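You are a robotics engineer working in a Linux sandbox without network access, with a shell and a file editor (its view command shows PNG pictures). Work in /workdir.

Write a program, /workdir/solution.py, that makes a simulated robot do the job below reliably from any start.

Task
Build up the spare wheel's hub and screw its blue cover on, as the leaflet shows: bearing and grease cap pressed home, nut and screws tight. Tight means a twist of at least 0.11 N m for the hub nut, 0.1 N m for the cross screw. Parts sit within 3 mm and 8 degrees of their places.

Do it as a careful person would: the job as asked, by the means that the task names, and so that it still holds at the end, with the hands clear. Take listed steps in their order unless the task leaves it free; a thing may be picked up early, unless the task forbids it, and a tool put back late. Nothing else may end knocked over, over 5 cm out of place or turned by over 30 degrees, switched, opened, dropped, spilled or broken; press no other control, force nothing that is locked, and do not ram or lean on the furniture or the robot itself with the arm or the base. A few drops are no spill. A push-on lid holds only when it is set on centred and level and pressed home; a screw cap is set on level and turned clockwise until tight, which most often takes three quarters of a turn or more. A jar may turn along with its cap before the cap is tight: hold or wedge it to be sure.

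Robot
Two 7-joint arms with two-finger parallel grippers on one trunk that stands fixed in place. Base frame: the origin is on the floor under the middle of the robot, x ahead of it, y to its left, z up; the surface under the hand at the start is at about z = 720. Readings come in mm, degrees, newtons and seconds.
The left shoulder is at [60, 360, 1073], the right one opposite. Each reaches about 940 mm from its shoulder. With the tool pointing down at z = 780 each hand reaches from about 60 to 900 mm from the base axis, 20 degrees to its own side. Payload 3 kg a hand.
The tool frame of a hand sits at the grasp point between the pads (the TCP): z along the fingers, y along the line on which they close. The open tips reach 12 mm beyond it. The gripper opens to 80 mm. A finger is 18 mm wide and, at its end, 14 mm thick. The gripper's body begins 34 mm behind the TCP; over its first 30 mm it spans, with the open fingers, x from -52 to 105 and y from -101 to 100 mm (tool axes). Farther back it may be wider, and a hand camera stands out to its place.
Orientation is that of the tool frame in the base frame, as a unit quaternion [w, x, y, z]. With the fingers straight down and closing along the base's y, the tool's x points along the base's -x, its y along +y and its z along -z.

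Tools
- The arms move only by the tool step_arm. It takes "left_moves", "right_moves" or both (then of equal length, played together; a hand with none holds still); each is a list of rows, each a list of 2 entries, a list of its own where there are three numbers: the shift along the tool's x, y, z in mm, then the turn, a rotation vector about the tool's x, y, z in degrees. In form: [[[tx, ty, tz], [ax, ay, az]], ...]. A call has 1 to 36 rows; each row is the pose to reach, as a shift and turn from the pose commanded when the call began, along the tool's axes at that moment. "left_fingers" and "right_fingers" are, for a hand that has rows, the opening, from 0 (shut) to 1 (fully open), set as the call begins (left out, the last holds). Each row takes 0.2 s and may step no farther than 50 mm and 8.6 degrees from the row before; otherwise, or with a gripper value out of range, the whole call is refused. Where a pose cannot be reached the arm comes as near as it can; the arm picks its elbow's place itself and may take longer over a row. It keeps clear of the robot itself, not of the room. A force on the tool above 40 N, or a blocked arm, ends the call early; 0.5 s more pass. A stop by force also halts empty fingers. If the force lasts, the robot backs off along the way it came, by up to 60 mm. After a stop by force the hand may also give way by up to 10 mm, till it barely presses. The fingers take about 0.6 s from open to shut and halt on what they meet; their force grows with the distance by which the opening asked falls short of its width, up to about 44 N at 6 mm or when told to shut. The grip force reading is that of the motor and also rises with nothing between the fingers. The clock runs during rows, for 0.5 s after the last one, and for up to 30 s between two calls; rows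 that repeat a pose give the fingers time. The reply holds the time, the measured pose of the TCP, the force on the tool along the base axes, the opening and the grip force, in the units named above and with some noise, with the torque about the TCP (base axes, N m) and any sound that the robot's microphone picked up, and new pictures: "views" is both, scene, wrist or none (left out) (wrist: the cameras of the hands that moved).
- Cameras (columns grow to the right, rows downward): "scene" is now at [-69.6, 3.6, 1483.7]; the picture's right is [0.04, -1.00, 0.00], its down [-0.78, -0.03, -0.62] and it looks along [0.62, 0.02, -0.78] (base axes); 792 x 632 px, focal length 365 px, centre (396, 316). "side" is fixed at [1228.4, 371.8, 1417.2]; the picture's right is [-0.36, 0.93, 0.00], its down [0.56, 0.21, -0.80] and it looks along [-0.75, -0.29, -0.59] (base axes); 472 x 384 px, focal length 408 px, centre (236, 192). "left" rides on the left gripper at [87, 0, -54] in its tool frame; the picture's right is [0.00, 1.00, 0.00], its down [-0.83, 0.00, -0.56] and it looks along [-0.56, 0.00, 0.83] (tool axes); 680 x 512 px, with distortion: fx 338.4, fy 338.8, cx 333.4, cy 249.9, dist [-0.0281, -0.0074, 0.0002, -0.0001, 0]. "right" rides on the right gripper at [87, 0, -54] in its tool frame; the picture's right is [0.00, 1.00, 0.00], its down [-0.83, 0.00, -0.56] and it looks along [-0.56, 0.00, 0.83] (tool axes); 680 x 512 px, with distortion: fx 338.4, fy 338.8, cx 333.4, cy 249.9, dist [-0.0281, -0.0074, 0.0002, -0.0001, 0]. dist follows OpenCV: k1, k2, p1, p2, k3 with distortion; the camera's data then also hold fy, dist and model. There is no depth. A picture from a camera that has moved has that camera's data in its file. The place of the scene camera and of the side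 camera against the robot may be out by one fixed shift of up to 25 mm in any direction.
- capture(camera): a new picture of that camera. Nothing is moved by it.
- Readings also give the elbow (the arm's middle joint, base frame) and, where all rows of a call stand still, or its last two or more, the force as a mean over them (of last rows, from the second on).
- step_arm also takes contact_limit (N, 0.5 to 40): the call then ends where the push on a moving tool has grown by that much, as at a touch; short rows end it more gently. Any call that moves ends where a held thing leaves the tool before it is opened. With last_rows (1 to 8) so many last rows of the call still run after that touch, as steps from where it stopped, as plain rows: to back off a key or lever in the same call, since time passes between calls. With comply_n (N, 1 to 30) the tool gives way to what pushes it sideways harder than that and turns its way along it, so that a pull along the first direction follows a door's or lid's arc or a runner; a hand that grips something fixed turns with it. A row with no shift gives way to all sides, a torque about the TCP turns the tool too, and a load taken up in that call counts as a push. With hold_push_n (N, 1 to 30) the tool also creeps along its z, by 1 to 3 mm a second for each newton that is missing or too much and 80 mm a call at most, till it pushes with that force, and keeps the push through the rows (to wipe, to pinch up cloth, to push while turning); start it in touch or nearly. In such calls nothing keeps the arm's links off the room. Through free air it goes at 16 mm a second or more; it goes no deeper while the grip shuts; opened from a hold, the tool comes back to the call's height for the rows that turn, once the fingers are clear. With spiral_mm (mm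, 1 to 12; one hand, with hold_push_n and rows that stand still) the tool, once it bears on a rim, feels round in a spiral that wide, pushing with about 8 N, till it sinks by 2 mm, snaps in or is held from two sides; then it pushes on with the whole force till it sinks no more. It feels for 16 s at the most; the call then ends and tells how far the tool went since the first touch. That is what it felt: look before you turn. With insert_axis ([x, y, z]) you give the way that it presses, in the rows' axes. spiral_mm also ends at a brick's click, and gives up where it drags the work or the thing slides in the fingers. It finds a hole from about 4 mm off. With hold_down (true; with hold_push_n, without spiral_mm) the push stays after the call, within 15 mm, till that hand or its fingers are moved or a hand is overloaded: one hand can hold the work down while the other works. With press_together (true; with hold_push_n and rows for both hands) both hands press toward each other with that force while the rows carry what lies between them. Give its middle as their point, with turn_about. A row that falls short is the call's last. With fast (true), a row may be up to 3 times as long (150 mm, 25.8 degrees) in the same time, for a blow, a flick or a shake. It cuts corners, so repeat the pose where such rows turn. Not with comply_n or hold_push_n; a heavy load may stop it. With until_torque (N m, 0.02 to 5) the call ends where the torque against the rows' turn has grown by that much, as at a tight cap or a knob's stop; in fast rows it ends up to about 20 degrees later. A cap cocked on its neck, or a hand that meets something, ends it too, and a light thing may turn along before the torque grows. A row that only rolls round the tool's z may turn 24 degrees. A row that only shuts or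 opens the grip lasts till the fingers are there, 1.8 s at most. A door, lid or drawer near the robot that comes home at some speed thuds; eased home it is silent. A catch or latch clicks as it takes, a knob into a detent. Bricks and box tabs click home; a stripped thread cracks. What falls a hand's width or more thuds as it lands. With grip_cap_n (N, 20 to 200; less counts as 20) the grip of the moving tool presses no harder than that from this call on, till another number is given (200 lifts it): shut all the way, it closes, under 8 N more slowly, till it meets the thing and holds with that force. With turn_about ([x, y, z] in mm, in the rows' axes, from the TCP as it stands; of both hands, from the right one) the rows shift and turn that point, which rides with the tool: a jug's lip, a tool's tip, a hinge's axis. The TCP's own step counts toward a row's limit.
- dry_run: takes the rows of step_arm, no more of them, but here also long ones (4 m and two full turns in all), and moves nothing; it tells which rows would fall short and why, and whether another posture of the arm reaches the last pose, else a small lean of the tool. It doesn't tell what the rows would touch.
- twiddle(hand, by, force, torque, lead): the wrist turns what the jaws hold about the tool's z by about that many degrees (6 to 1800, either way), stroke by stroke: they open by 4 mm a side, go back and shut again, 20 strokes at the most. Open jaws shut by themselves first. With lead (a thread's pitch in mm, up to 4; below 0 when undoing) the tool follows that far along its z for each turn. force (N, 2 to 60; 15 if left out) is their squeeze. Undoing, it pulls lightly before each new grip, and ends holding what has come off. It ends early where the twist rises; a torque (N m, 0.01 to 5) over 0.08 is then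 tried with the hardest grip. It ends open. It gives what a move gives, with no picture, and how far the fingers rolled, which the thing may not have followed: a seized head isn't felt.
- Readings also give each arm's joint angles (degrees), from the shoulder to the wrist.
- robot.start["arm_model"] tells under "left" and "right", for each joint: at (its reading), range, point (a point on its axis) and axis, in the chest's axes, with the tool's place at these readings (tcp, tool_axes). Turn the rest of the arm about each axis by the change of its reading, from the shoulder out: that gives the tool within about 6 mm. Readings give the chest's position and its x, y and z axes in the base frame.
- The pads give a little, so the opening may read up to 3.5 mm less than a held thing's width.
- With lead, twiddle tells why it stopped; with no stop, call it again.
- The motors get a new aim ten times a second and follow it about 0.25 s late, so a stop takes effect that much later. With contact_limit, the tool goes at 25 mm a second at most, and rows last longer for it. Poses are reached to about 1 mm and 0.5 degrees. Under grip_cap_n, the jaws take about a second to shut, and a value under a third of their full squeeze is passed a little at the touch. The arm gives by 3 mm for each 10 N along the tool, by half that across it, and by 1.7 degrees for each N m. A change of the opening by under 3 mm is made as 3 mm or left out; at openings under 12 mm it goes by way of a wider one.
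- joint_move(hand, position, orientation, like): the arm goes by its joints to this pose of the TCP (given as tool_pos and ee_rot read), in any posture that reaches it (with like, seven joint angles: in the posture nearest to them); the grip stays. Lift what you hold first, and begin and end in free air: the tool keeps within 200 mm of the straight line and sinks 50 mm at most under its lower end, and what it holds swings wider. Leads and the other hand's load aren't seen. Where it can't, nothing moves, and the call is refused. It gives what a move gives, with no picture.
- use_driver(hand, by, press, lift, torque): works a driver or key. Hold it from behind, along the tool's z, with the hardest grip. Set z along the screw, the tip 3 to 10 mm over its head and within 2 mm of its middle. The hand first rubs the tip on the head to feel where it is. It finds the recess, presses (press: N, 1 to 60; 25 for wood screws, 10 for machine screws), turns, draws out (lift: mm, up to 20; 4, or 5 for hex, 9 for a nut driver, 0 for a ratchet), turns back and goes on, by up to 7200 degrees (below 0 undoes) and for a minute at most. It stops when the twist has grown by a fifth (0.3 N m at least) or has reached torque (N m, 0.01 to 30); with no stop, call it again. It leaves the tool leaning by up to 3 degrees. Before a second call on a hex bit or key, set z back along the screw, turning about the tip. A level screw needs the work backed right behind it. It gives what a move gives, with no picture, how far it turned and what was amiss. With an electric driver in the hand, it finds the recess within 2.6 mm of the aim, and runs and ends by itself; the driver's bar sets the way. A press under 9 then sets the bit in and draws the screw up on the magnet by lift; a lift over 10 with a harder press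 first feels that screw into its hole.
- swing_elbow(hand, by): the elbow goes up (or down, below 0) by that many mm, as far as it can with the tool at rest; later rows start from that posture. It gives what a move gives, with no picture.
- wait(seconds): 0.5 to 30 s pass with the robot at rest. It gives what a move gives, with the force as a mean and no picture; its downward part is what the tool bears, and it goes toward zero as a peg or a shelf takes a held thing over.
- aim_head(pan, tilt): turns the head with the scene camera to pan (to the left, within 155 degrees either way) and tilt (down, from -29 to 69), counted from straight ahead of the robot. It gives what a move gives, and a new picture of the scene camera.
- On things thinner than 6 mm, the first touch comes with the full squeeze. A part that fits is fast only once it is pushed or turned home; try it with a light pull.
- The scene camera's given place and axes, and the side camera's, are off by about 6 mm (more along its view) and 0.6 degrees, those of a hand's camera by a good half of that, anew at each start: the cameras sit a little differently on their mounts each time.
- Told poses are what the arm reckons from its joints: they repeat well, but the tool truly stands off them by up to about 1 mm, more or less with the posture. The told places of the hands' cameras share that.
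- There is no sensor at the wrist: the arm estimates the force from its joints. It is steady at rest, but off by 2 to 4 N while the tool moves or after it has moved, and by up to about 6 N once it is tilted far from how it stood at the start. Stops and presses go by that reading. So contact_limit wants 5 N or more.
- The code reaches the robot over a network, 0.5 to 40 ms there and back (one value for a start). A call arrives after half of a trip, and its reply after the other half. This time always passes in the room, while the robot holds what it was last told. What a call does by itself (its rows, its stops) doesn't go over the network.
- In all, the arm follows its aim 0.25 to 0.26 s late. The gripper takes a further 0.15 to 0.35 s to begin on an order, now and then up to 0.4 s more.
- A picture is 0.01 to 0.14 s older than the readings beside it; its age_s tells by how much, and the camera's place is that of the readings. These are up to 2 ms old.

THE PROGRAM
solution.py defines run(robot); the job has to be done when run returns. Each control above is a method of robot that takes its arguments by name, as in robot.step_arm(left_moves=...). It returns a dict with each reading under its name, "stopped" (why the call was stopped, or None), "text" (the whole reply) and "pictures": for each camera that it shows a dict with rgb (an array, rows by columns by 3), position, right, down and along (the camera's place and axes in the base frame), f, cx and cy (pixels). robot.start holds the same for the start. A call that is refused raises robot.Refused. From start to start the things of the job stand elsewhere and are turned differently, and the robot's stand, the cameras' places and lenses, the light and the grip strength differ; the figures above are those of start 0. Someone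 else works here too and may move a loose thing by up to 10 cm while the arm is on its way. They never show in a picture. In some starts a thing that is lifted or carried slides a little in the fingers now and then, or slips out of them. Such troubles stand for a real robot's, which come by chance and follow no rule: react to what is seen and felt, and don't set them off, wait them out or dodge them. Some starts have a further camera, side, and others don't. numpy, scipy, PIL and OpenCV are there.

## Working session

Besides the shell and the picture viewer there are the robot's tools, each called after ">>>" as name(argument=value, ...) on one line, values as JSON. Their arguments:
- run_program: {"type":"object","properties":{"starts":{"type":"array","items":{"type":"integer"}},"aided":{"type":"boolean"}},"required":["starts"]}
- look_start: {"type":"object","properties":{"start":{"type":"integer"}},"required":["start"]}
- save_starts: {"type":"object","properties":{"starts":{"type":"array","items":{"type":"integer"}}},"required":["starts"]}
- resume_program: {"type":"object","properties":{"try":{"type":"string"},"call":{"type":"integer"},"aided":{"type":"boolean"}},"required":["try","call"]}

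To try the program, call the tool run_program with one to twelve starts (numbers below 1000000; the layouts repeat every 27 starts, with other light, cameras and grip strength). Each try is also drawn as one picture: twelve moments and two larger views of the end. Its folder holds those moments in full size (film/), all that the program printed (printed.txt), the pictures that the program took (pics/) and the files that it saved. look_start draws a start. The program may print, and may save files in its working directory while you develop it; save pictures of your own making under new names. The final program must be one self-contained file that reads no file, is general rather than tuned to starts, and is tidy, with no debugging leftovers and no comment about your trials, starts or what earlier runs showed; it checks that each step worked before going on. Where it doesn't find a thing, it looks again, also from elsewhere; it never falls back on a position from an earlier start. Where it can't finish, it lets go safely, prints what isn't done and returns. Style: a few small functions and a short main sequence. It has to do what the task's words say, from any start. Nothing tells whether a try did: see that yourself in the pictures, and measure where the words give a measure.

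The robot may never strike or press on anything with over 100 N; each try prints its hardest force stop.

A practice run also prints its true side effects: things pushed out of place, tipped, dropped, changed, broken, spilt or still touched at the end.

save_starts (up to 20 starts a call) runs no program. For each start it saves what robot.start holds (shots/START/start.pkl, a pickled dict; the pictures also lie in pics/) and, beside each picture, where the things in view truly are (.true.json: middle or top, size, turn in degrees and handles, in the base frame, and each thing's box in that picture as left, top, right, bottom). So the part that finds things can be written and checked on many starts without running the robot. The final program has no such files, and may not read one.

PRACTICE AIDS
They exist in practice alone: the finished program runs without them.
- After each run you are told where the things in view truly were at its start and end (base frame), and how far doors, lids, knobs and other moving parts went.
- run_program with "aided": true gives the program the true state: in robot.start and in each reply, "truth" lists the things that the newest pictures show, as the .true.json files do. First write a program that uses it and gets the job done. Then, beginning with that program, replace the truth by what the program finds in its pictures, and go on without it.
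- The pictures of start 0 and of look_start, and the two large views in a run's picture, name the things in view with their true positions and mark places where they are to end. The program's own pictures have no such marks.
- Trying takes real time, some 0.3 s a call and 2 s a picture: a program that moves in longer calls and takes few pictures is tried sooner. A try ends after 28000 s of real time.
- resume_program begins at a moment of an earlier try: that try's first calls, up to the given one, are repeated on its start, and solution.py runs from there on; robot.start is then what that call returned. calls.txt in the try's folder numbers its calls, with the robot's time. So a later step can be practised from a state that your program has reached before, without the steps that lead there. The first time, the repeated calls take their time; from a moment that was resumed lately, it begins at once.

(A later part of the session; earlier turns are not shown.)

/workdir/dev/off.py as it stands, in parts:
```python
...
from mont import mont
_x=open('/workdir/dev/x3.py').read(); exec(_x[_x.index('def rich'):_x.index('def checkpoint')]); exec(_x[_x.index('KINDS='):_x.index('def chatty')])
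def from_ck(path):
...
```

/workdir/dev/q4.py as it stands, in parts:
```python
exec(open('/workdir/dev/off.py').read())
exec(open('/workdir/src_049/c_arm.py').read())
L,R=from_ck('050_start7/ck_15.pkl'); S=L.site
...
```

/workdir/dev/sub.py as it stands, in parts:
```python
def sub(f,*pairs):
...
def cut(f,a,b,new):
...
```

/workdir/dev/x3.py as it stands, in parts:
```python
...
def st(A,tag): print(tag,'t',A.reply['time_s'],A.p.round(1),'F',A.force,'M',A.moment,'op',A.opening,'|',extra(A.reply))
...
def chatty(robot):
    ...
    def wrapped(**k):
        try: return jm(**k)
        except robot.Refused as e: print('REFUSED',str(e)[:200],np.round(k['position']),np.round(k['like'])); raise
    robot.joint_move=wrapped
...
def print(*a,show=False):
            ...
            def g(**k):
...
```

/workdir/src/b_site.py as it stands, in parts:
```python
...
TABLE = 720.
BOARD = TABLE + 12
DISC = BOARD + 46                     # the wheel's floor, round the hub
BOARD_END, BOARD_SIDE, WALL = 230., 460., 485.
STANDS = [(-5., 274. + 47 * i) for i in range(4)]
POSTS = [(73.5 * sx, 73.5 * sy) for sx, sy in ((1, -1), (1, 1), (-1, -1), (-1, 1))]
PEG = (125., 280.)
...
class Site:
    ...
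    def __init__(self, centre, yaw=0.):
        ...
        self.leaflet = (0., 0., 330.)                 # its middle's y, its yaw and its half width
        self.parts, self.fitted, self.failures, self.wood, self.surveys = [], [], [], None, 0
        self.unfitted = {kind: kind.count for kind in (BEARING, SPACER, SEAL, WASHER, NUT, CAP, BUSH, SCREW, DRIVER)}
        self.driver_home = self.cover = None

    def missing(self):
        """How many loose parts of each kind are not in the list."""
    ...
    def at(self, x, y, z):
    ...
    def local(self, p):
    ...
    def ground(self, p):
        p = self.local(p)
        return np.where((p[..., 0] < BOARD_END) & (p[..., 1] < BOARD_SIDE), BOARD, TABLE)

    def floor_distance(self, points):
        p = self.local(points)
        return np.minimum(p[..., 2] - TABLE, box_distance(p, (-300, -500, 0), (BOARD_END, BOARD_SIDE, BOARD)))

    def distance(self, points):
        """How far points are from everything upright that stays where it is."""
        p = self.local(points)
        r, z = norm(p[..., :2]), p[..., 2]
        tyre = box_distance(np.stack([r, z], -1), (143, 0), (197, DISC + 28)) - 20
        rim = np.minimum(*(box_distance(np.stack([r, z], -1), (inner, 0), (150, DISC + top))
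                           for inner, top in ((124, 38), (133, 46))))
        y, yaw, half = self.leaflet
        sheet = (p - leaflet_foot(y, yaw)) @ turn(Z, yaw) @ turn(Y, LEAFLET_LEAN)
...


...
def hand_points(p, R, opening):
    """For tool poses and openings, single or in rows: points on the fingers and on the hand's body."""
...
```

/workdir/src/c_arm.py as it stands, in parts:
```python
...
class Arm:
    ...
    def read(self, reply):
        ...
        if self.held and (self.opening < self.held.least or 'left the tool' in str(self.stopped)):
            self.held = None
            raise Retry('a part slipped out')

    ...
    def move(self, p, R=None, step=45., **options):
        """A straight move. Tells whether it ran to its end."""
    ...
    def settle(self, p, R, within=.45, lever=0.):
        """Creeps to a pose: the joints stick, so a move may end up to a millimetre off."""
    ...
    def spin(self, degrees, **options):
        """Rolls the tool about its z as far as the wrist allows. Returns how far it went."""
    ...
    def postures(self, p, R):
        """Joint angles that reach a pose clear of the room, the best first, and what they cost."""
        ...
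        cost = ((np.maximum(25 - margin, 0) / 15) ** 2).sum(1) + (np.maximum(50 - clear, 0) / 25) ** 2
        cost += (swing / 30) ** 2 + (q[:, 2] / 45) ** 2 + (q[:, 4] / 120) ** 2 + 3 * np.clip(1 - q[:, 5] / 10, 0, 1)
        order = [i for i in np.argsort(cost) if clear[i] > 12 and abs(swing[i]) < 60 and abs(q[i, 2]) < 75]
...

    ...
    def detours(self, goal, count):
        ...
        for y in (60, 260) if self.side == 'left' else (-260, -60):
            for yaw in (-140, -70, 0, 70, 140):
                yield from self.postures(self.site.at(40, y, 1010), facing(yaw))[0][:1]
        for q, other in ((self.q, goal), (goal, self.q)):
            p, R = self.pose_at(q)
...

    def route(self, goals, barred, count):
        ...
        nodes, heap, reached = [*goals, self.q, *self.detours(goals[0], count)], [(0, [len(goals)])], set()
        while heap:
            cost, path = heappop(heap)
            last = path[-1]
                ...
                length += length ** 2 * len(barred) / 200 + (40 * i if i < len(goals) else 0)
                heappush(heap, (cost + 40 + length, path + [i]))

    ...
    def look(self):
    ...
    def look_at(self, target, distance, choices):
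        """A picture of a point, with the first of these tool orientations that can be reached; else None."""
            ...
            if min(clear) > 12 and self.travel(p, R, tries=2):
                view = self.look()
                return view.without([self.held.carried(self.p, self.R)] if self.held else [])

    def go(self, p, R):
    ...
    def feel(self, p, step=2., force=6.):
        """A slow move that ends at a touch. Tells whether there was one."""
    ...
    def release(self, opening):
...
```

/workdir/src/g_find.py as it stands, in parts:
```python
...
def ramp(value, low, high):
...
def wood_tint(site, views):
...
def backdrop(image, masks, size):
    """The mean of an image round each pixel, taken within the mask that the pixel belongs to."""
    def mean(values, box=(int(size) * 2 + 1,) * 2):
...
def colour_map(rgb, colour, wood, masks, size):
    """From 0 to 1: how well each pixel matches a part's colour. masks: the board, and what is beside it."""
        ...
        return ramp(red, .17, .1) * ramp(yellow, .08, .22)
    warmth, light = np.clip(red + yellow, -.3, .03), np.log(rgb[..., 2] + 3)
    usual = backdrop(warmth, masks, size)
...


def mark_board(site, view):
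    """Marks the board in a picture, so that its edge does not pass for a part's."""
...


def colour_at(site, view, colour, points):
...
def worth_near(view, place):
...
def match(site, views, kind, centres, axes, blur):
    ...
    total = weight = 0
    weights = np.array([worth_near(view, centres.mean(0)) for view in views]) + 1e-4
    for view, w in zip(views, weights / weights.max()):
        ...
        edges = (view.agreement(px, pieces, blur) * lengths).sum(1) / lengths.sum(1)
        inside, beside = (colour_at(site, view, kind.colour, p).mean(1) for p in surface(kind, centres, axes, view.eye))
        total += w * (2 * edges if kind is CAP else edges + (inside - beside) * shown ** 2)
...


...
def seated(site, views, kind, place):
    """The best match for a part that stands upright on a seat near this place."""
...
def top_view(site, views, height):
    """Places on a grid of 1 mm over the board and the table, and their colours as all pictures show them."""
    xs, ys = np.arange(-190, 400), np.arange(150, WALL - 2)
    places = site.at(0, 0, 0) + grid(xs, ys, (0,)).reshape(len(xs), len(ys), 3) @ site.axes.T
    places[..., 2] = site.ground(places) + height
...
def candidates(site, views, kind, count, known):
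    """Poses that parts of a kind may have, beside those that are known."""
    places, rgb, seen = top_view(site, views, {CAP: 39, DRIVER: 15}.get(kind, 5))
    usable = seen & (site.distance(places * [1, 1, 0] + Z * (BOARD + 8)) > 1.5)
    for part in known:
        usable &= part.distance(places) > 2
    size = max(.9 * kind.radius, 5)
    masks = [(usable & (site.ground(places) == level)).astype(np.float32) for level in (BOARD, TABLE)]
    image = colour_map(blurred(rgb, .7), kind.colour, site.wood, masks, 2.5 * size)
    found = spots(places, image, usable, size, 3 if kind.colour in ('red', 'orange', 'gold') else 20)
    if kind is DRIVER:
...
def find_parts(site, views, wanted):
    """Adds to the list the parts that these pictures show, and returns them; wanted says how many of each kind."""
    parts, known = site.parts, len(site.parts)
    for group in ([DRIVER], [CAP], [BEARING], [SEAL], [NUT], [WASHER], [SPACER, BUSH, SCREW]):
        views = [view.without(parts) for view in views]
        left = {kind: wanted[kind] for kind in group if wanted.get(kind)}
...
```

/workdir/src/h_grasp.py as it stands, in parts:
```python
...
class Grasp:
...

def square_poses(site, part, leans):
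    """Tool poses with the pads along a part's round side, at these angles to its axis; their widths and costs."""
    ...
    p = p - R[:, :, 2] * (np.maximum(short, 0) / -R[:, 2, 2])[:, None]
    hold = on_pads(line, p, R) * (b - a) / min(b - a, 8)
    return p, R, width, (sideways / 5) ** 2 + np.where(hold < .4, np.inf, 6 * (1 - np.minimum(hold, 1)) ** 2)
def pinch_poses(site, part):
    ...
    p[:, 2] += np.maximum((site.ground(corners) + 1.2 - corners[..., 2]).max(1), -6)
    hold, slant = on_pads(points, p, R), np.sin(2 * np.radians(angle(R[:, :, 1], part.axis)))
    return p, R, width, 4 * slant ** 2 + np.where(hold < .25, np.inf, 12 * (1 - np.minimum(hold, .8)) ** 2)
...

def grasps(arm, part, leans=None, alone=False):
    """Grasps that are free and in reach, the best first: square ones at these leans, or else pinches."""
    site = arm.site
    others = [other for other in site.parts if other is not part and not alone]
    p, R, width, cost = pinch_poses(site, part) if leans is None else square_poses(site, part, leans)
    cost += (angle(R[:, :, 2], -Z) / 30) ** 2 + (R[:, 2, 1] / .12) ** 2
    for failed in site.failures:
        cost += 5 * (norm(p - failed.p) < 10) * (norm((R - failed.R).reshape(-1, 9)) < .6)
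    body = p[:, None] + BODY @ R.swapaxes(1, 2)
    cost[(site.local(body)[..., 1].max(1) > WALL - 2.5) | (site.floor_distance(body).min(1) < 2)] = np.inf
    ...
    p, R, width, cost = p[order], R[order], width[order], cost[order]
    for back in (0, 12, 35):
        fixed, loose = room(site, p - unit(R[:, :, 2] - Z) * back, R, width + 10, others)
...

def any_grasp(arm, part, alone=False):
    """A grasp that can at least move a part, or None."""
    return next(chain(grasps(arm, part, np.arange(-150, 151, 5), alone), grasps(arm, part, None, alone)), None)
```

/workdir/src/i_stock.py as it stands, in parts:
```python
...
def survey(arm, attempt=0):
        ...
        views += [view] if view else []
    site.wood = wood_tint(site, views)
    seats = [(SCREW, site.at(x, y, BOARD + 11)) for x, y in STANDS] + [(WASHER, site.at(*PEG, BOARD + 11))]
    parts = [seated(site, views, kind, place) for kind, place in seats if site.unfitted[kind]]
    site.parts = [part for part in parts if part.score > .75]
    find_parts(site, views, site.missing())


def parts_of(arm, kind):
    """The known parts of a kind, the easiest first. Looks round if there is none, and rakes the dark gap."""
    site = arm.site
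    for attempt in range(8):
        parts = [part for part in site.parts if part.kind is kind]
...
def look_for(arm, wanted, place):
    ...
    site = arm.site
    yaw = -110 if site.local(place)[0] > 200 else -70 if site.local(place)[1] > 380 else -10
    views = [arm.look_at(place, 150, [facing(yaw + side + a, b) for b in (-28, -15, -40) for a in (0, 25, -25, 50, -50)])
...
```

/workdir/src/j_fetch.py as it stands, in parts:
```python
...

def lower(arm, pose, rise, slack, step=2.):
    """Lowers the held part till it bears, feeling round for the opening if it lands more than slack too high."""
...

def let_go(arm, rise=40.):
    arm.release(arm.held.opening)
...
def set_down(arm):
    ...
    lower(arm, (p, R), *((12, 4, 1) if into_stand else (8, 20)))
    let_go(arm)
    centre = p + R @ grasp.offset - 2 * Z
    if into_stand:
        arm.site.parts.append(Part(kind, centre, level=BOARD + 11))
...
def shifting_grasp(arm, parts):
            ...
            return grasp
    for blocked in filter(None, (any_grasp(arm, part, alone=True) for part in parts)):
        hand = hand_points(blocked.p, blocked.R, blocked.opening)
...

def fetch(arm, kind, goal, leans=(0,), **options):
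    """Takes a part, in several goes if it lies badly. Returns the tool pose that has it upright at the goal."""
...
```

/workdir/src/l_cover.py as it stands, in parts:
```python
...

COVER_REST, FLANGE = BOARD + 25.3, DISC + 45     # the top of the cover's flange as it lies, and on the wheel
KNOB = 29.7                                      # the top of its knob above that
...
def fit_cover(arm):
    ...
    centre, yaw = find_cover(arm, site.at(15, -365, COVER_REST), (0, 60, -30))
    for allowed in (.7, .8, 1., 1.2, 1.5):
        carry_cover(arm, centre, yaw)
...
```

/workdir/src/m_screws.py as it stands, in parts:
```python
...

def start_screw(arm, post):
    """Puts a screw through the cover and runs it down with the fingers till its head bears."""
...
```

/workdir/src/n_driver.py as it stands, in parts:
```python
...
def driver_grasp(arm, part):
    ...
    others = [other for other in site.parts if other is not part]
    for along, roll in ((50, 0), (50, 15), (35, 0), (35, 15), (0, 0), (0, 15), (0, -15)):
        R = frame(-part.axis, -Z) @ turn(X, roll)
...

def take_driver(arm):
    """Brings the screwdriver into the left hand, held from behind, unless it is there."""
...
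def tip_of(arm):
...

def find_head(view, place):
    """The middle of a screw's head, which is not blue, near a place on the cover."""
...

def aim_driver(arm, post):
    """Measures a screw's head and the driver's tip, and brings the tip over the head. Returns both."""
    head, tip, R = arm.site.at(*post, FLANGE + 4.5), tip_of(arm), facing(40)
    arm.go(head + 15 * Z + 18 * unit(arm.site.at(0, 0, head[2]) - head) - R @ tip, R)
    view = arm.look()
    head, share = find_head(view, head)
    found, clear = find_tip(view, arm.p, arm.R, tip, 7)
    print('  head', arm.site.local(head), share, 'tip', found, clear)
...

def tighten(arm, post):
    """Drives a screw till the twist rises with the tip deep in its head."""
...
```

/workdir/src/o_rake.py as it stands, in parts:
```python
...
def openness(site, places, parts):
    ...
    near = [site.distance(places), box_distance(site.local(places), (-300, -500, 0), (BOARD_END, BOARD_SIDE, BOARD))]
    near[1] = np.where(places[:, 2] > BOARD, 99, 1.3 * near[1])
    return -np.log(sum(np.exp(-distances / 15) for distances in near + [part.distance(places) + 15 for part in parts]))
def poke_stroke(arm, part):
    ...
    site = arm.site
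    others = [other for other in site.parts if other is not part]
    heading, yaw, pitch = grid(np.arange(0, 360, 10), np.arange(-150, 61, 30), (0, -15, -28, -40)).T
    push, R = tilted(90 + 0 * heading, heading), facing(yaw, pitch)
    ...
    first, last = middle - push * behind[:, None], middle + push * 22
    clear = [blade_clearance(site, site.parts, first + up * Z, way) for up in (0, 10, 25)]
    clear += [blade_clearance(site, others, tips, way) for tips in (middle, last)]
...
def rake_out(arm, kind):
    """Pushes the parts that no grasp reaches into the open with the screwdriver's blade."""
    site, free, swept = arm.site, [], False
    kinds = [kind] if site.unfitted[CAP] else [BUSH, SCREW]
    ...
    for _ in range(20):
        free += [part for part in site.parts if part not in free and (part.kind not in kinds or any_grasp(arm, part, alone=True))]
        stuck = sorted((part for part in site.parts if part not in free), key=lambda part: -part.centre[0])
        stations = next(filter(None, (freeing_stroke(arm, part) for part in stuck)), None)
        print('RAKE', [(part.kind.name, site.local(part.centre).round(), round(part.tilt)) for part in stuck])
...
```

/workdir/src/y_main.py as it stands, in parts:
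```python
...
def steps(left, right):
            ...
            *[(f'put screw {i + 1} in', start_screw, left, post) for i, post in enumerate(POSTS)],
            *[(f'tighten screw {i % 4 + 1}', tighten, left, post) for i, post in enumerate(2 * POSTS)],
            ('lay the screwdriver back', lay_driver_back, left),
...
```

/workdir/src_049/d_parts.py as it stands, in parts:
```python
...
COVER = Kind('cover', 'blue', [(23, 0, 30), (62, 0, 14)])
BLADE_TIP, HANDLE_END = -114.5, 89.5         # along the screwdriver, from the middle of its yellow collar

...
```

```bash
cd /workdir; cat > /tmp/ed.py <<'EOF'
exec(open('/workdir/dev/sub.py').read())
sub('b_site.py',"""BOARD_END, BOARD_SIDE, WALL""","""FLANGE = DISC + 45                    # the top of the cover's flange, once it is on
TERRACES = ((205., DISC + 48), (139., DISC + 31), (124., DISC), (76., DISC + 5))    # the wheel's top within each radius
BOARD_END, BOARD_SIDE, WALL""",
"""        self.parts, self.fitted, self.failures, self.wood, self.surveys = [], [], [], None, 0
""","""        self.parts, self.fitted, self.failures, self.wood, self.surveys = [], [], [], None, 0
        self.fittings = [Part(kind, self.at(*place, DISC)) for kind, place in
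                         [(HUB, (0, 0)), (VALVE, (0, -105.5)), *((POST, post) for post in POSTS)]]
""","        self.driver_home = self.cover = None\n","        self.driver_home, self.dropped = None, False\n",
"""        p = self.local(p)
        return np.where((p[..., 0] < BOARD_END) & (p[..., 1] < BOARD_SIDE), BOARD, TABLE)
""","""        \"\"\"The height of what lies under points.\"\"\"
        p = self.local(p)
        level, r = np.where((p[..., 0] < BOARD_END) & (p[..., 1] < BOARD_SIDE), BOARD, TABLE), norm(p[..., :2])
        for radius, height in TERRACES:
            level = np.where(r < radius, max(height, FLANGE) if self.fitted else height, level)
        return level
""","""        return np.minimum(p[..., 2] - TABLE, box_distance(p, (-300, -500, 0), (BOARD_END, BOARD_SIDE, BOARD)))
""","""        r, z = norm(p[..., :2]), p[..., 2]
        near = [z - TABLE, box_distance(p, (-300, -500, 0), (BOARD_END, BOARD_SIDE, BOARD))]
        near += [np.maximum(r - radius, z - height) for radius, height in TERRACES[2:]]
        return np.minimum.reduce(near)
""")
sub('l_cover.py',"COVER_REST, FLANGE = BOARD + 25.3, DISC + 45     # the top of the cover's flange as it lies, and on the wheel","COVER_REST = BOARD + 25.3                        # the top of the cover's flange as it lies",
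"(.7, .8, 1., 1.2, 1.5)","(1., 1.1, 1.3, 1.6, 2.)")
sub('d_parts.py',"BLADE_TIP, HANDLE_END = -114.5, 89.5 ","""HUB = Kind('hub', 'grey', [(24, 0, 45)])
POST = Kind('post', 'grey', [(13, 0, 34), (8, 34, 43)])
VALVE = Kind('valve', 'black', [(4.5, 0, 28)])
BLADE_TIP = -114.5                          """)
sub('c_arm.py',"""            self.held = None
            raise Retry""","""            self.held, self.lost, self.site.dropped = None, self.held.carried(self.p, self.R), True
            raise Retry""","(q[:, 4] / 120) ** 2","(q[:, 4] / 80) ** 2",
"""                view = self.look()
""","""                view = self.look()
                view.target = target
""","""        while heap:
            cost, path = heappop(heap)""","""        heights = np.maximum(self.chain.forward(np.array(nodes))[0][:, 2] - 880, 0) * (self.held is not None)
        while heap:
            cost, path = heappop(heap)""","heappush(heap, (cost + 40 + length, path + [i]))","heappush(heap, (cost + 40 + length + heights[i] / 3, path + [i]))",
"""            for yaw in (-140, -70, 0, 70, 140):
                yield from self.postures(self.site.at(40, y, 1010), facing(yaw))[0][:1]
""","""            for yaw, z in grid((-140, -70, 0, 70, 140), (900, 1010), (0,))[:, :2]:
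                yield from self.postures(self.site.at(40, y, z), facing(yaw))[0][:1]
""")
sub('g_find.py',"""    warmth, light = np.clip""","""    if colour in ('dark', 'odd'):
        light = np.log(rgb[..., 0] + 6)
        light = light - backdrop(light, masks, size)
        return ramp(-light, .2, 1.) if colour == 'dark' else ramp(np.abs(light), .15, .8)
    warmth, light = np.clip""",
"def mark_board(","""def on_wheel(colour):
    \"\"\"What tells a colour from the wheel, which is not of wood.\"\"\"
    return {'black': 'dark', 'grey': 'odd', 'steel': 'odd'}.get(colour, colour)


def mark_board(""",
"""    weights = np.array([worth_near(view, centres.mean(0))""","""    colour = on_wheel(kind.colour) if site.ground(centres.mean(0)) > BOARD else kind.colour
    weights = np.array([worth_near(view, centres.mean(0))""","colour_at(site, view, kind.colour, p)","colour_at(site, view, colour, p)",
"""    xs, ys = np.arange(-190, 400), np.arange(150, WALL - 2)
""","""    targets = site.local(np.array([view.target for view in views]))
    xs, ys = (np.arange(low, high) for low, high in zip(np.maximum(targets.min(0)[:2] - 130, -240),
                                                        np.minimum(targets.max(0)[:2] + 130, (480, WALL - 2))))
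""",
"""    usable = seen & (site.distance(places * [1, 1, 0] + Z * (BOARD + 8)) > 1.5)
    for part in known:""","""    ground = site.ground(places)
    usable = seen & (site.distance(places * [1, 1, 0] + Z * np.maximum(ground + 8, BOARD + 8)[..., None]) > 1.5)
    usable &= (ground <= BOARD) | site.dropped
    for part in known + site.fittings:""",
"""    masks = [(usable & (site.ground(places) == level)).astype(np.float32) for level in (BOARD, TABLE)]
    image = colour_map(blurred(rgb, .7), kind.colour, site.wood, masks, 2.5 * size)
""","""    masks = [(usable & (ground == level)).astype(np.float32) for level in np.unique(ground[usable])]
    image, wheel = (colour_map(blurred(rgb, .7), colour, site.wood, masks, 2.5 * size)
                    for colour in (kind.colour, on_wheel(kind.colour)))
    image = np.where(ground > BOARD, wheel, image)
""","""    parts, known = site.parts, len(site.parts)
""","""    parts, known = site.parts, len(site.parts)
    views = [view.without([] if site.fitted else site.fittings) for view in views]
""",
"""    places, rgb, seen = top_view(site, views, {CAP: 39, DRIVER: 15}.get(kind, 5))
""","""    places, rgb, seen = top_view(site, views, {CAP: 39, DRIVER: 15}.get(kind, 5))
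""")
sub('h_grasp.py',"""    hold = on_pads(line, p, R) *""","""    p = over_wheel(site, part, p, R, width)
    hold = on_pads(line, p, R) *""","""    hold, slant = on_pads""","""    p = over_wheel(site, part, p, R, width)
    hold, slant = on_pads""","def square_poses(",'''def over_wheel(site, part, p, R, width):
    """Raises tool poses on a part that lies on the wheel, to keep the hand off the tyre."""
    if site.ground(part.centre) <= BOARD or part.level:
        return p
    return p + np.clip(2.7 - site.distance(hand_points(p, R, width + 10)).min(1), 0, 6)[:, None] * Z


def square_poses(''',
"def grasps(arm, part, leans=None, alone=False):","def grasps(arm, part, leans=None, among=None):",
"""    others = [other for other in site.parts if other is not part and not alone]
""","""    others = [other for other in (among or site.parts) + site.fittings if other.distance(part.centre) > 0]
""","""    for failed in site.failures:
        cost += 5 * (norm(p - failed.p) < 10) * (norm((R - failed.R).reshape(-1, 9)) < .6)
""","""    tried = sum((norm(p - failed.p) < 10) & (norm((R - failed.R).reshape(-1, 9)) < .6) for failed in site.failures)
    cost += np.where(tried < 2, 5. * tried, np.inf)
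""","for back in (0, 12, 35):","for back in (0, 12, 30, 50):",
"""def any_grasp(arm, part, alone=False):""","def any_grasp(arm, part, among=None):",
"""np.arange(-150, 151, 5), alone), grasps(arm, part, None, alone)), None)
""","""np.arange(-150, 151, 5), among), grasps(arm, part, None, among)), None)


def stuck_parts(arm):
    \"\"\"The parts that no grasp reaches, even when all others that can be taken away are gone.\"\"\"
    left, count = [part for part in arm.site.parts if part.kind is not DRIVER], None
    fixed = [part for part in arm.site.parts if part.kind is DRIVER]
    while count != len(left):
        count = len(left)
        for part in list(left):
            if any_grasp(arm, part, left + fixed):
                left.remove(part)
    return left
""")
cut('j_fetch.py',"    for blocked in filter","def fetch",'''    stuck = stuck_parts(arm)
    for part in (part for part in parts if part not in stuck):
        neighbours = sorted(arm.site.parts, key=lambda other: other.distance(part.centre))
        return next(filter(None, (any_grasp(arm, other) for other in neighbours if other.kind is not DRIVER)), None)


''')
cut('j_fetch.py',"def lower(","def let_go",'''def hover(arm, pose, rise):
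    p, R = pose
    arm.go(p + (rise + 20) * Z, R)
    arm.move(p + rise * Z, R)
    arm.settle(p + rise * Z, R, .3)


def sink(arm, height, slack, step):
    """Lowers the held part till it bears, feeling round for the opening if it lands more than slack too high."""
    for _ in range(2):
        arm.feel(arm.p * [1, 1, 0] + (height - 3) * Z, step)
        if arm.p[2] < height + slack:
            return
        st(arm, '  spiral %.1f' % (arm.p[2] - height))
        arm.hold(3, hold_push_n=6, spiral_mm=4, insert_axis=(-Z @ arm.R).tolist())
    if arm.p[2] > height + slack:
        raise Retry(f'the {arm.held.part.kind.name} did not go in')


def lower(arm, pose, rise, slack, step=2.):
    hover(arm, pose, rise)
    sink(arm, pose[0][2], slack, step)


''')
sub('o_rake.py',"""    site, free, swept = arm.site, [], False""","    site, swept = arm.site, False",
"""        free += [part for part in site.parts if part not in free and (part.kind not in kinds or any_grasp(arm, part, alone=True))]
        stuck = sorted((part for part in site.parts if part not in free), key=lambda part: -part.centre[0])
""","""        stuck = sorted((part for part in stuck_parts(arm) if part.kind in kinds), key=lambda part: -part.centre[0])
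""","""    others = [other for other in site.parts if other is not part]
    heading""","""    others = [other for other in site.parts + site.fittings if other is not part]
    heading""","blade_clearance(site, site.parts, first + up * Z, way)","blade_clearance(site, others + [part], first + up * Z, way)",
"""    near[1] = np.where(places[:, 2] > BOARD, 99, 1.3 * near[1])""","""    near[1] = np.where(places[:, 2] > BOARD, 99, 1.3 * near[1])""")
cut('i_stock.py',"    site.wood = wood_tint","def parts_of",'''    site.wood = wood_tint(site, views)
    for x, y in POSTS if site.dropped else ():
        view = arm.look_at(site.at(.8 * x, .8 * y, DISC), 190, [facing(a, -28) for a in (-20, -70, 30)])
        views += [view] if view else []
    seats = [(SCREW, site.at(x, y, BOARD + 11)) for x, y in STANDS] + [(WASHER, site.at(*PEG, BOARD + 11))]
    parts = [seated(site, views, kind, place) for kind, place in seats if site.unfitted[kind]]
    site.parts = [part for part in parts if part.score > .75]
    find_parts(site, views, site.missing())


''')
sub('i_stock.py',"""    yaw = -110 if""","""    place = np.r_[place[:2], site.ground(place) + 5]
    yaw = -110 if""")
sub('k_hub.py',"""    let_go(arm)
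    arm.site.unfitted[BUSH] -= 1""","""    let_go(arm)
    b = seated(arm.site, [arm.look()], BUSH, arm.site.at(*post, DISC + 38)); print('  seated %.2f' % b.score, arm.site.local(b.centre)[:2] - post)
    arm.site.unfitted[BUSH] -= 1""")
cut('m_screws.py',"def start_screw",None,'''def find_round(view, place, radius):
    """The middle of a hole or a screw's head, which are not blue, near a place on the cover, and how well it fits."""
    def rim(x, view=None):
        return circle(x, radius, 24)
    place = place + best_shift(view.blueness(), rim(place), grid(*[np.arange(-7, 7, .5)] * 2, (0,)), 1)[0]
    return fit([view.blueness()], rim, place, (1, 1, .01), (2, 2))


def start_screw(arm, post):
    """Puts a screw through the cover, drawing the hole over the post with it, and gives it its first turns."""
    site = arm.site
    seat = site.at(*post, FLANGE - 1.5)
    p, R = fetch(arm, SCREW, seat)
    arm.go(p + 36 * Z, R)
    hole, share = find_round(arm.look(), seat, 3.4)
    off = (hole - seat) * [1, 1, 0] * (share > .35)
    print('  hole', off, share)
    hover(arm, (p + .8 * off, R), 16)
    if norm(off) > 1.4 and arm.feel(arm.p - 7 * Z, step=1) and arm.p[2] < p[2] + 12:
        st(arm, '  drift %.1f' % (arm.p[2] - p[2]))
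        arm.settle(np.r_[p[:2], arm.p[2] + .5], R)
    sink(arm, p[2], 4, 1.5)
    st(arm, 'screw in %.1f' % (arm.p[2] - p[2]))
    start, turned = site.at(*post, arm.p[2]), 0
    while turned < 700:
        take_anew(arm, start - turned / 360 * Z, 20, 200)
        if not 7 < arm.opening < 12:
            raise Retry('the screw has not stayed in its hole')
        turned += arm.spin(300)
        st(arm, 'stroke %d' % turned)
    arm.release(16)
    arm.move(start + 40 * Z)
    arm.lost = None
    site.unfitted[SCREW] -= 1
''')
cut('n_driver.py',"def find_head","def aim_driver","")
sub('n_driver.py',"def aim_driver(arm, post):","def aim_driver(arm, post, height):",
"arm.site.at(*post, FLANGE + 4.5), tip_of(arm)","arm.site.at(*post, FLANGE + height), tip_of(arm)",
"""    head, share = find_head(view, head)
""","""    head, share = find_round(view, head - 2.5 * Z, 5.)
    head += 2.5 * Z
""","def tighten(arm, post):","def tighten(arm, post, height):","aim_driver(arm, post)\n","aim_driver(arm, post, height)\n")
cut('n_driver.py',"    for along, roll in","def take_driver",'''    options = []
    for along, roll, _ in grid((50, 35, 0), (0, 8, 15, -8, -15), (0,)):
        R = frame(-part.axis, -Z) @ turn(X, roll)
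        grasp = Grasp(part, part.centre + along * part.axis - R[:, 2] * (1 + abs(roll) * .33), R, HANDLE)
        if min(room(site, grasp.p, R, grasp.opening, others)) > 3:
            effort = arm.effort(grasp.p, R) + arm.effort(grasp.before(50), R)
            options.append((effort + abs(roll) / 15 + (50 - along) / 15, len(options), grasp, along, roll))
    if not options or not np.isfinite(min(options)[0]):
        raise GiveUp('the screwdriver is out of reach')
    print('  driver grasp', min(options)[3:], min(options)[0])
    return min(options)[2]


''')
sub('y_main.py',"            *[(f'tighten screw {i % 4 + 1}', tighten, left, post) for i, post in enumerate(2 * POSTS)],",
"""            *[(f'drive screw {i + 1}', tighten, left, post, 9.) for i, post in enumerate(POSTS)],
            *[(f'tighten screw {i + 1}', tighten, left, post, 4.) for i, post in enumerate(POSTS)],""")
sub('b_site.py',"((1, -1), (1, 1), (-1, -1), (-1, 1))","((1, -1), (-1, 1), (1, 1), (-1, -1))")
sub('/workdir/dev/x3.py',"        try: return jm(**k)\n","""        try:
            r=jm(**k); d=np.array(r[k['hand']+'_joint angles'])-k['like']
            if np.abs(d).max()>8: print('  POSTURE',np.round(k['like']),d.round(),str(r['stopped'])[:20])
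            return r
""")
EOF
python /tmp/ed.py; cat > dev/q7.py <<'EOF'
exec(open('/workdir/dev/off.py').read())
for k in (0,19,7,3,20):
    L,R=from_ck(f'050_start{k}/ck_2.pkl'); S=L.site; S.fittings=[]
    part=[p for p in S.parts if p.kind is DRIVER][0]; g=driver_grasp(L,part)
    print(k,S.origin,L.postures(g.p,g.R)[0][0],L.postures(g.before(50),g.R)[0][0])
    flat=-Z; up=frame(Y,Z)@frame(flat,g.axis).T; print('   meet',L.postures(MEETING-up@g.offset,up)[0][0])
EOF
python dev/q7.py; sed -n '/def tighten/,/raise/p' src/n_driver.py
```

```text
  driver grasp (np.float64(50.0), np.float64(8.0)) 6.397877893537769
0 [437.6  64.9   0.1] [  38.6   17.8  -18.2  164.2   52.4   10.5 -122. ] [ 77.6   4.5 -65.3 170.   20.1  17.  -98. ]
   meet [  15.7    5.3   -1.2  127.2   97.6   77.3 -132.5]
  driver grasp (np.float64(50.0), np.float64(8.0)) 6.937759381951192
19 [437.1 114.9   0.1] [-35.1  17.7  17.9 164.6 -51.7  10.  -56. ] [-82.7   6.4  71.7 169.9 -25.9  17.6 -75.5]
   meet [ -10.3    5.8   25.5  127.1   96.    74.8 -132.5]
  driver grasp (np.float64(50.0), np.float64(8.0)) 3.198119347147606
7 [437.6 214.5  -0. ] [-41.6  17.4   9.7 162.1 -44.   10.4 -78.5] [ -25.3    3.6    2.   167.1  -11.5   17.  -102.5]
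   meet [   2.4    5.4   12.6  127.2   96.8   76.  -132.5]
  driver grasp (np.float64(50.0), np.float64(8.0)) 1.98651210549155
3 [486.4 115.6  -0.1] [ -6.4  17.7   1.9 160.4  -6.9  10.  -87.5] [ -1.5   6.2  -1.3 162.3  -0.7  19.4 -92. ]
   meet [ -10.2    5.7   25.5  127.2   96.    74.8 -132.5]
  driver grasp (np.float64(50.0), np.float64(8.0)) 0.713612365094791
20 [538.3  65.7  -0. ] [  4.9  21.1   0.2 151.6   2.3  15.3 -87.5] [  6.5  11.5  -1.4 153.2   2.4  23.3 -87.5]
   meet [  26.7    5.5  -12.5  127.2   98.4   78.3 -132.5]
def tighten(arm, post, height):
    """Drives a screw till the twist rises with the tip deep in its head."""
    take_driver(arm)
    for _ in range(5):
        head, tip = aim_driver(arm, post, height)
        arm.read(arm.robot.use_driver(hand=arm.side, by=2400, press=12, lift=4, torque=.35))
        depth = head[2] - (arm.p + arm.R @ tip)[2]
        st(arm, 'driven %.1f' % depth)
        tight = 'twist has grown' in str(arm.stopped) and depth > 2.5
        draw_out(arm, tip)
        print('  ', seen(arm, SCREW))
        if tight:
            return
    raise GiveUp('a screw does not get tight')
```

```bash
cd /workdir; sed -i 's/(1 + abs(roll) \* .33)/(1 + abs(roll) * .39)/' src/n_driver.py; python dev/q7.py | grep -v meet
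```

```text
  driver grasp (np.float64(50.0), np.float64(8.0)) 6.488662083489218
0 [437.6  64.9   0.1] [  36.6   17.4  -16.7  164.5   50.3   10.  -120.5] [ 79.2   4.5 -66.9 170.   20.1  17.1 -98. ]
  driver grasp (np.float64(50.0), np.float64(15.0)) 3.5278111273795796
19 [437.1 114.9   0.1] [ -3.3  14.3  -0.3 164.5  -3.3  16.2 -90.5] [  3.6   2.4  -6.6 165.8  -1.2  26.7 -92. ]
  driver grasp (np.float64(50.0), np.float64(15.0)) 2.6366517413709625
7 [437.6 214.5  -0. ] [-23.   15.8  -0.5 160.7 -19.1  18.2 -95. ] [ -17.     4.7   -4.1  162.3  -11.2   27.5 -101. ]
  driver grasp (np.float64(50.0), np.float64(15.0)) 1.6985598369610944
3 [486.4 115.6  -0.1] [ -3.5  17.5   0.5 156.2  -2.5  21.3 -90.5] [  0.5   7.7  -3.  157.1  -0.4  30.2 -92. ]
  driver grasp (np.float64(50.0), np.float64(8.0)) 0.7067537366884113
20 [538.3  65.7  -0. ] [  5.   21.    0.1 151.6   2.3  15.4 -87.5] [  6.5  11.4  -1.4 153.2   2.4  23.4 -87.5]
```

```bash
cd /workdir; ls; wc -l src/*.py; ls dev; cat dev/mk.sh; cat dev/e12.py; cat dev/x3.py
```

```text
__pycache__
dev
pics
runs
shots
solution.py
src
src_049
start0
tbl.py
v
  138 src/a_geometry.py
   89 src/b_site.py
  206 src/c_arm.py
  106 src/d_parts.py
  142 src/e_view.py
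   66 src/f_wheel.py
  232 src/g_find.py
  131 src/h_grasp.py
   69 src/i_stock.py
  159 src/j_fetch.py
   83 src/k_hub.py
   89 src/l_cover.py
   38 src/m_screws.py
  155 src/n_driver.py
  128 src/o_rake.py
   58 src/y_main.py
 1889 total
c1.py
c2.py
c3.py
c4.py
c5.py
c6.py
c7.py
c8.py
c9.py
cal.pkl
cam.py
e1.py
e10.py
e11.py
e12.py
e13.py
e14.py
e15.py
e2.py
e3.py
e4.py
e5.py
e6.py
e7.py
e8.py
e9.py
f1.py
f1.sh
fit0.py
kin.py
lg.sh
lib0.py
m1.py
mk.sh
mont.py
off.py
p.sh
p1.py
p2.py
p3.py
p4.py
p5.py
p6.py
q1.py
q2.py
q3.py
q4.py
q5.py
q6.py
q7.py
sub.py
t1.py
t2.py
t3.py
t4.py
t5.py
t6.py
t7.py
t8.py
t9.py
tr.sh
v1.py
v10.py
v2.py
v3.py
v4.py
v5.py
v6.py
v7.py
v8.py
v9.py
w1.py
w2.py
x1.py
x2.py
x3.py
#!/bin/bash
# mk.sh extra files... : src modules + extras -> solution.py
cd /workdir; cat $(ls src/[a-y]*.py) "$@" > solution.py; python -m py_compile solution.py && wc -l solution.py
FROM=None; UNTIL=99; BUDGET=4000; STRICT=False
def run(robot):
    record(); chatty(robot); counted(robot); trace()
    if FROM: L,R,d=restore(robot,FROM); first=d['step']
    else: L,R,first=Arm(robot,'left'),Arm(robot,'right'),0
    L.other,R.other=R,L; LIMIT[0]=NCALL[0]+BUDGET
    try:
        for i,(name,*step) in list(enumerate(steps(L,R)))[first:UNTIL]:
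            TAG[0]='wheel' if i==0 else 'other'
            step[0](*step[1:]) if STRICT else persist(*step)
            kind=[k for k in step if isinstance(k,Kind)] or {screw_nut:[NUT],seat_bush:[BUSH],start_screw:[SCREW]}.get(step[0])
            print('DONE',name,'t',L.reply['time_s'],seen(L,kind[0]) if kind else '')
            checkpoint(str(i+1),L,R,step=i+1)
        print('ALL DONE t',L.reply['time_s'],'calls',NCALL[0],show=True)
    except (GiveUp,Retry) as e: print('GIVEUP',name,e,show=True)
    finally: dump(left=(L.site.origin,L.site.yaw,L.mount))

import pickle; cv2.setNumThreads(1)
try:
    import threadpoolctl; threadpoolctl.threadpool_limits(1)
except ImportError: pass
np.set_printoptions(suppress=True,precision=2,linewidth=200)
STD=('time_s','tool_pos','ee_rot','_force','mean force','_moment','_opening','joint angles','_elbow','chest','head pan','joints allow','stops so far')
def extra(r): return ' ; '.join(l[:90] for l in r['text'].split('\n') if not any(k in l.split(':')[0] for k in STD))
def st(A,tag): print(tag,'t',A.reply['time_s'],A.p.round(1),'F',A.force,'M',A.moment,'op',A.opening,'|',extra(A.reply))
def things(r):
    t=r['truth']; return t if isinstance(t,list) else t['things']
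def tell(A,names):
    r=A.robot.capture(camera=A.side)
    T=[t for t in things(r) if t['name'] in names]
    print('   truth',[(t['name'],t['centre'],t['tilt'],t['yaw']) for t in T]); return T
def must(ok):
    if not ok: raise GiveUp('move failed')
def setup(robot,k=7,c=(437.4,214.5)):
    if 'arm_model' not in robot.start:
        d=pickle.load(open('/workdir/shots/%d/start.pkl'%k,'rb')); robot.start['arm_model']=d['arm_model']
    L=Arm(robot,'left'); R=Arm(robot,'right'); S=L.site=R.site=Site(np.r_[c[:2],DISC]); return L,R,S
KINDS={'ball bearing':BEARING,'spacer':SPACER,'dust seal':SEAL,'axle washer':WASHER,'hub nut':NUT,'grease cap':CAP,'rubber bush':BUSH,'cross screw':SCREW,'cross screwdriver':DRIVER,'blue cover':COVER}
def chatty(robot):
    jm=robot.joint_move
    def wrapped(**k):
        try:
            r=jm(**k); d=np.array(r[k['hand']+'_joint angles'])-k['like']
            if np.abs(d).max()>8: print('  POSTURE',np.round(k['like']),d.round(),str(r['stopped'])[:20])
            return r
        except robot.Refused as e: print('REFUSED',str(e)[:200],np.round(k['position']),np.round(k['like'])); raise
    robot.joint_move=wrapped

LOG=[]; TAG=['']
def record():
    def look(self):
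        r=self.robot.capture(camera=self.side); pic=r['pictures'][self.side]
        LOG.append(dict(tag=TAG[0],side=self.side,pic={**pic,'rgb':cv2.imencode('.png',pic['rgb'])[1]},opening=self.opening,p=self.p,R=self.R,q=self.q,mount=self.mount,truth=things(r) if 'truth' in r else None,n=len(LOG)))
        return View(pic,self.mount,self.opening)
    Arm.look=look
def dump(**k): pickle.dump(dict(log=LOG,**k),open('data.pkl','wb'))

import builtins
OUT=[]
def print(*a,show=False):
    with open('log.txt','a') as f: builtins.print(*a,file=f)
    if show: builtins.print(*a)
NCALL=[0]; LIMIT=[2500]
def counted(robot):
    for name in ('step_arm','capture','joint_move','use_driver','wait','aim_head','twiddle','dry_run','swing_elbow'):
        def wrap(fn):
            def g(**k):
                r=fn(**k); NCALL[0]+=1; s=str(r.get('stopped'))
                if NCALL[0]>LIMIT[0]: raise GiveUp('too many calls')
                if s!='None' and not ('as much as was' in s or 'it sank' in s) :
                    side=k.get('hand') or ('left' if 'left_moves' in k else 'right')
                    import traceback; print('STOP call',NCALL[0],s[:80],side,r[side+'_tool_pos'],r[side+'_force'],r[side+'_joint angles'],'>'.join(f.name for f in traceback.extract_stack()[-8:-1]))
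                return r
            return g
        setattr(robot,name,wrap(getattr(robot,name)))
def plain(o):
    if isinstance(o,Kind): return ('KIND',o.name)
    if isinstance(o,(Part,Grasp,Site)): return ('OBJ',type(o).__name__,{k:plain(v) for k,v in o.__dict__.items() if k not in ('views','check')})
    if isinstance(o,list): return [plain(v) for v in o]
    if isinstance(o,dict): return ('DICT',[(plain(k),plain(v)) for k,v in o.items()])
    return o
def rich(o):
    if isinstance(o,list): return [rich(v) for v in o]
    if isinstance(o,tuple) and o and isinstance(o[0],str):
        if o[0]=='KIND': return [k for k in globals().values() if isinstance(k,Kind) and k.name==o[1]][0]
        if o[0]=='DICT': return {rich(k):rich(v) for k,v in o[1]}
        x=Site(np.zeros(3)) if o[1]=='Site' else object.__new__(globals()[o[1]]); x.__dict__.update({k:rich(v) for k,v in o[2].items()})
        if o[1]=='Part': x.doubts=getattr(x,'doubts',0)
        return x
    return o
def checkpoint(name,L,R,**more):
    L.site.failures=[]
    L.hold()
    pickle.dump(dict(call=NCALL[0],model={k:L.robot.start[k] for k in ('arm_model','chest position','chest axes')},arms=[dict(mount=A.mount,site=plain(A.site),held=plain(A.held),lost=plain(A.lost)) for A in (L,R)],**more),open('ck_%s.pkl'%name,'wb')); print('CHECKPOINT',name,'call',NCALL[0])
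def restore(robot,path):
    d=pickle.load(open('/workdir/runs/'+path,'rb')); robot.start.update(d['model']); NCALL[0]=d.get('call',0); A=[Arm(robot,'left'),Arm(robot,'right')]
    for a,s in zip(A,d['arms']): a.mount,a.site,a.held=s['mount'],rich(s['site']),rich(s['held']); a.lost=rich(s.get('lost')); a.site.unfitted.setdefault(DRIVER,1)
    A[0].other,A[1].other=A[1],A[0]
    return *A,d
def nearest_truth(part,T):
    T=[t for t in T if KINDS.get(t['name']) is part.kind]
    return min(T,key=lambda t:norm(part.centre-t['centre'])) if T else None
def seen(A,kind,tag='placed'):
    TAG[0]=tag; A.look(); T=LOG[-1]['truth']; TAG[0]='other'
    return T and [(A.site.local(np.array(t['centre'])).round(1).tolist(),t['tilt'],t['yaw']) for t in T if KINDS.get(t['name']) is kind and t['centre'][2]>775]
def trace():
    global still_there,survey,look_for
    la,sv,lf=still_there,survey,look_for
    def err(p):
        T=[t for l in LOG[-3:] for t in l['truth'] or []]; t=T and nearest_truth(p,T)
        return '%s(%d,%d|%d|%.2f)'%(p.kind.name.split()[-1],*SITE[0].local(p.centre)[:2],p.tilt,p.score)+(' err %s/%d'%((p.centre-t['centre']).round(1),t['tilt']) if t else '')
    def still_there(arm,part):
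        SITE[0]=arm.site; TAG[0]='again'; f=la(arm,part); TAG[0]='other'
        print('  again t',arm.reply['time_s'],f,err(part),'%.2f %.2f'%part.check[:2],part.check[2][:2].round(1)); return f
    def look_for(arm,wanted,place,*a):
        SITE[0]=arm.site; TAG[0]='for'; f=lf(arm,wanted,place,*a); TAG[0]='other'; print('  look_for',[k.name.split()[-1] for k in wanted for i in range(wanted[k])],arm.site.local(place).round(),[err(p) for p in f]); return f
    def survey(arm,attempt=0):
        TAG[0]='parts'; n=len(LOG); sv(arm,attempt); TAG[0]='other'; print('  survey',len(LOG)-n,'t',arm.reply['time_s'],' '.join('%s(%d,%d|%d|%.2f)'%(p.kind.name.split()[-1],*arm.site.local(p.centre)[:2],p.tilt,p.score) for p in arm.site.parts))
SITE=[None]
def watch(A):
    TAG[0]='rake'; A.look(); T=LOG[-1]['truth'] or []; TAG[0]='other'; S=A.site
    print('   tip',S.local(A.p+A.R@tip_of(A)).round(1),'F',A.force,str(A.stopped)[:40],' '.join('%s(%d,%d,%d|%d,%d)'%(t['name'].split()[-1][:4],*(S.local(np.array(t['centre']))-[0,0,700]).round(),t['tilt'],t['yaw']) for t in T if t['name'] in KINDS and norm(np.array(t['centre'])-A.p-A.R@tip_of(A))<60))
```

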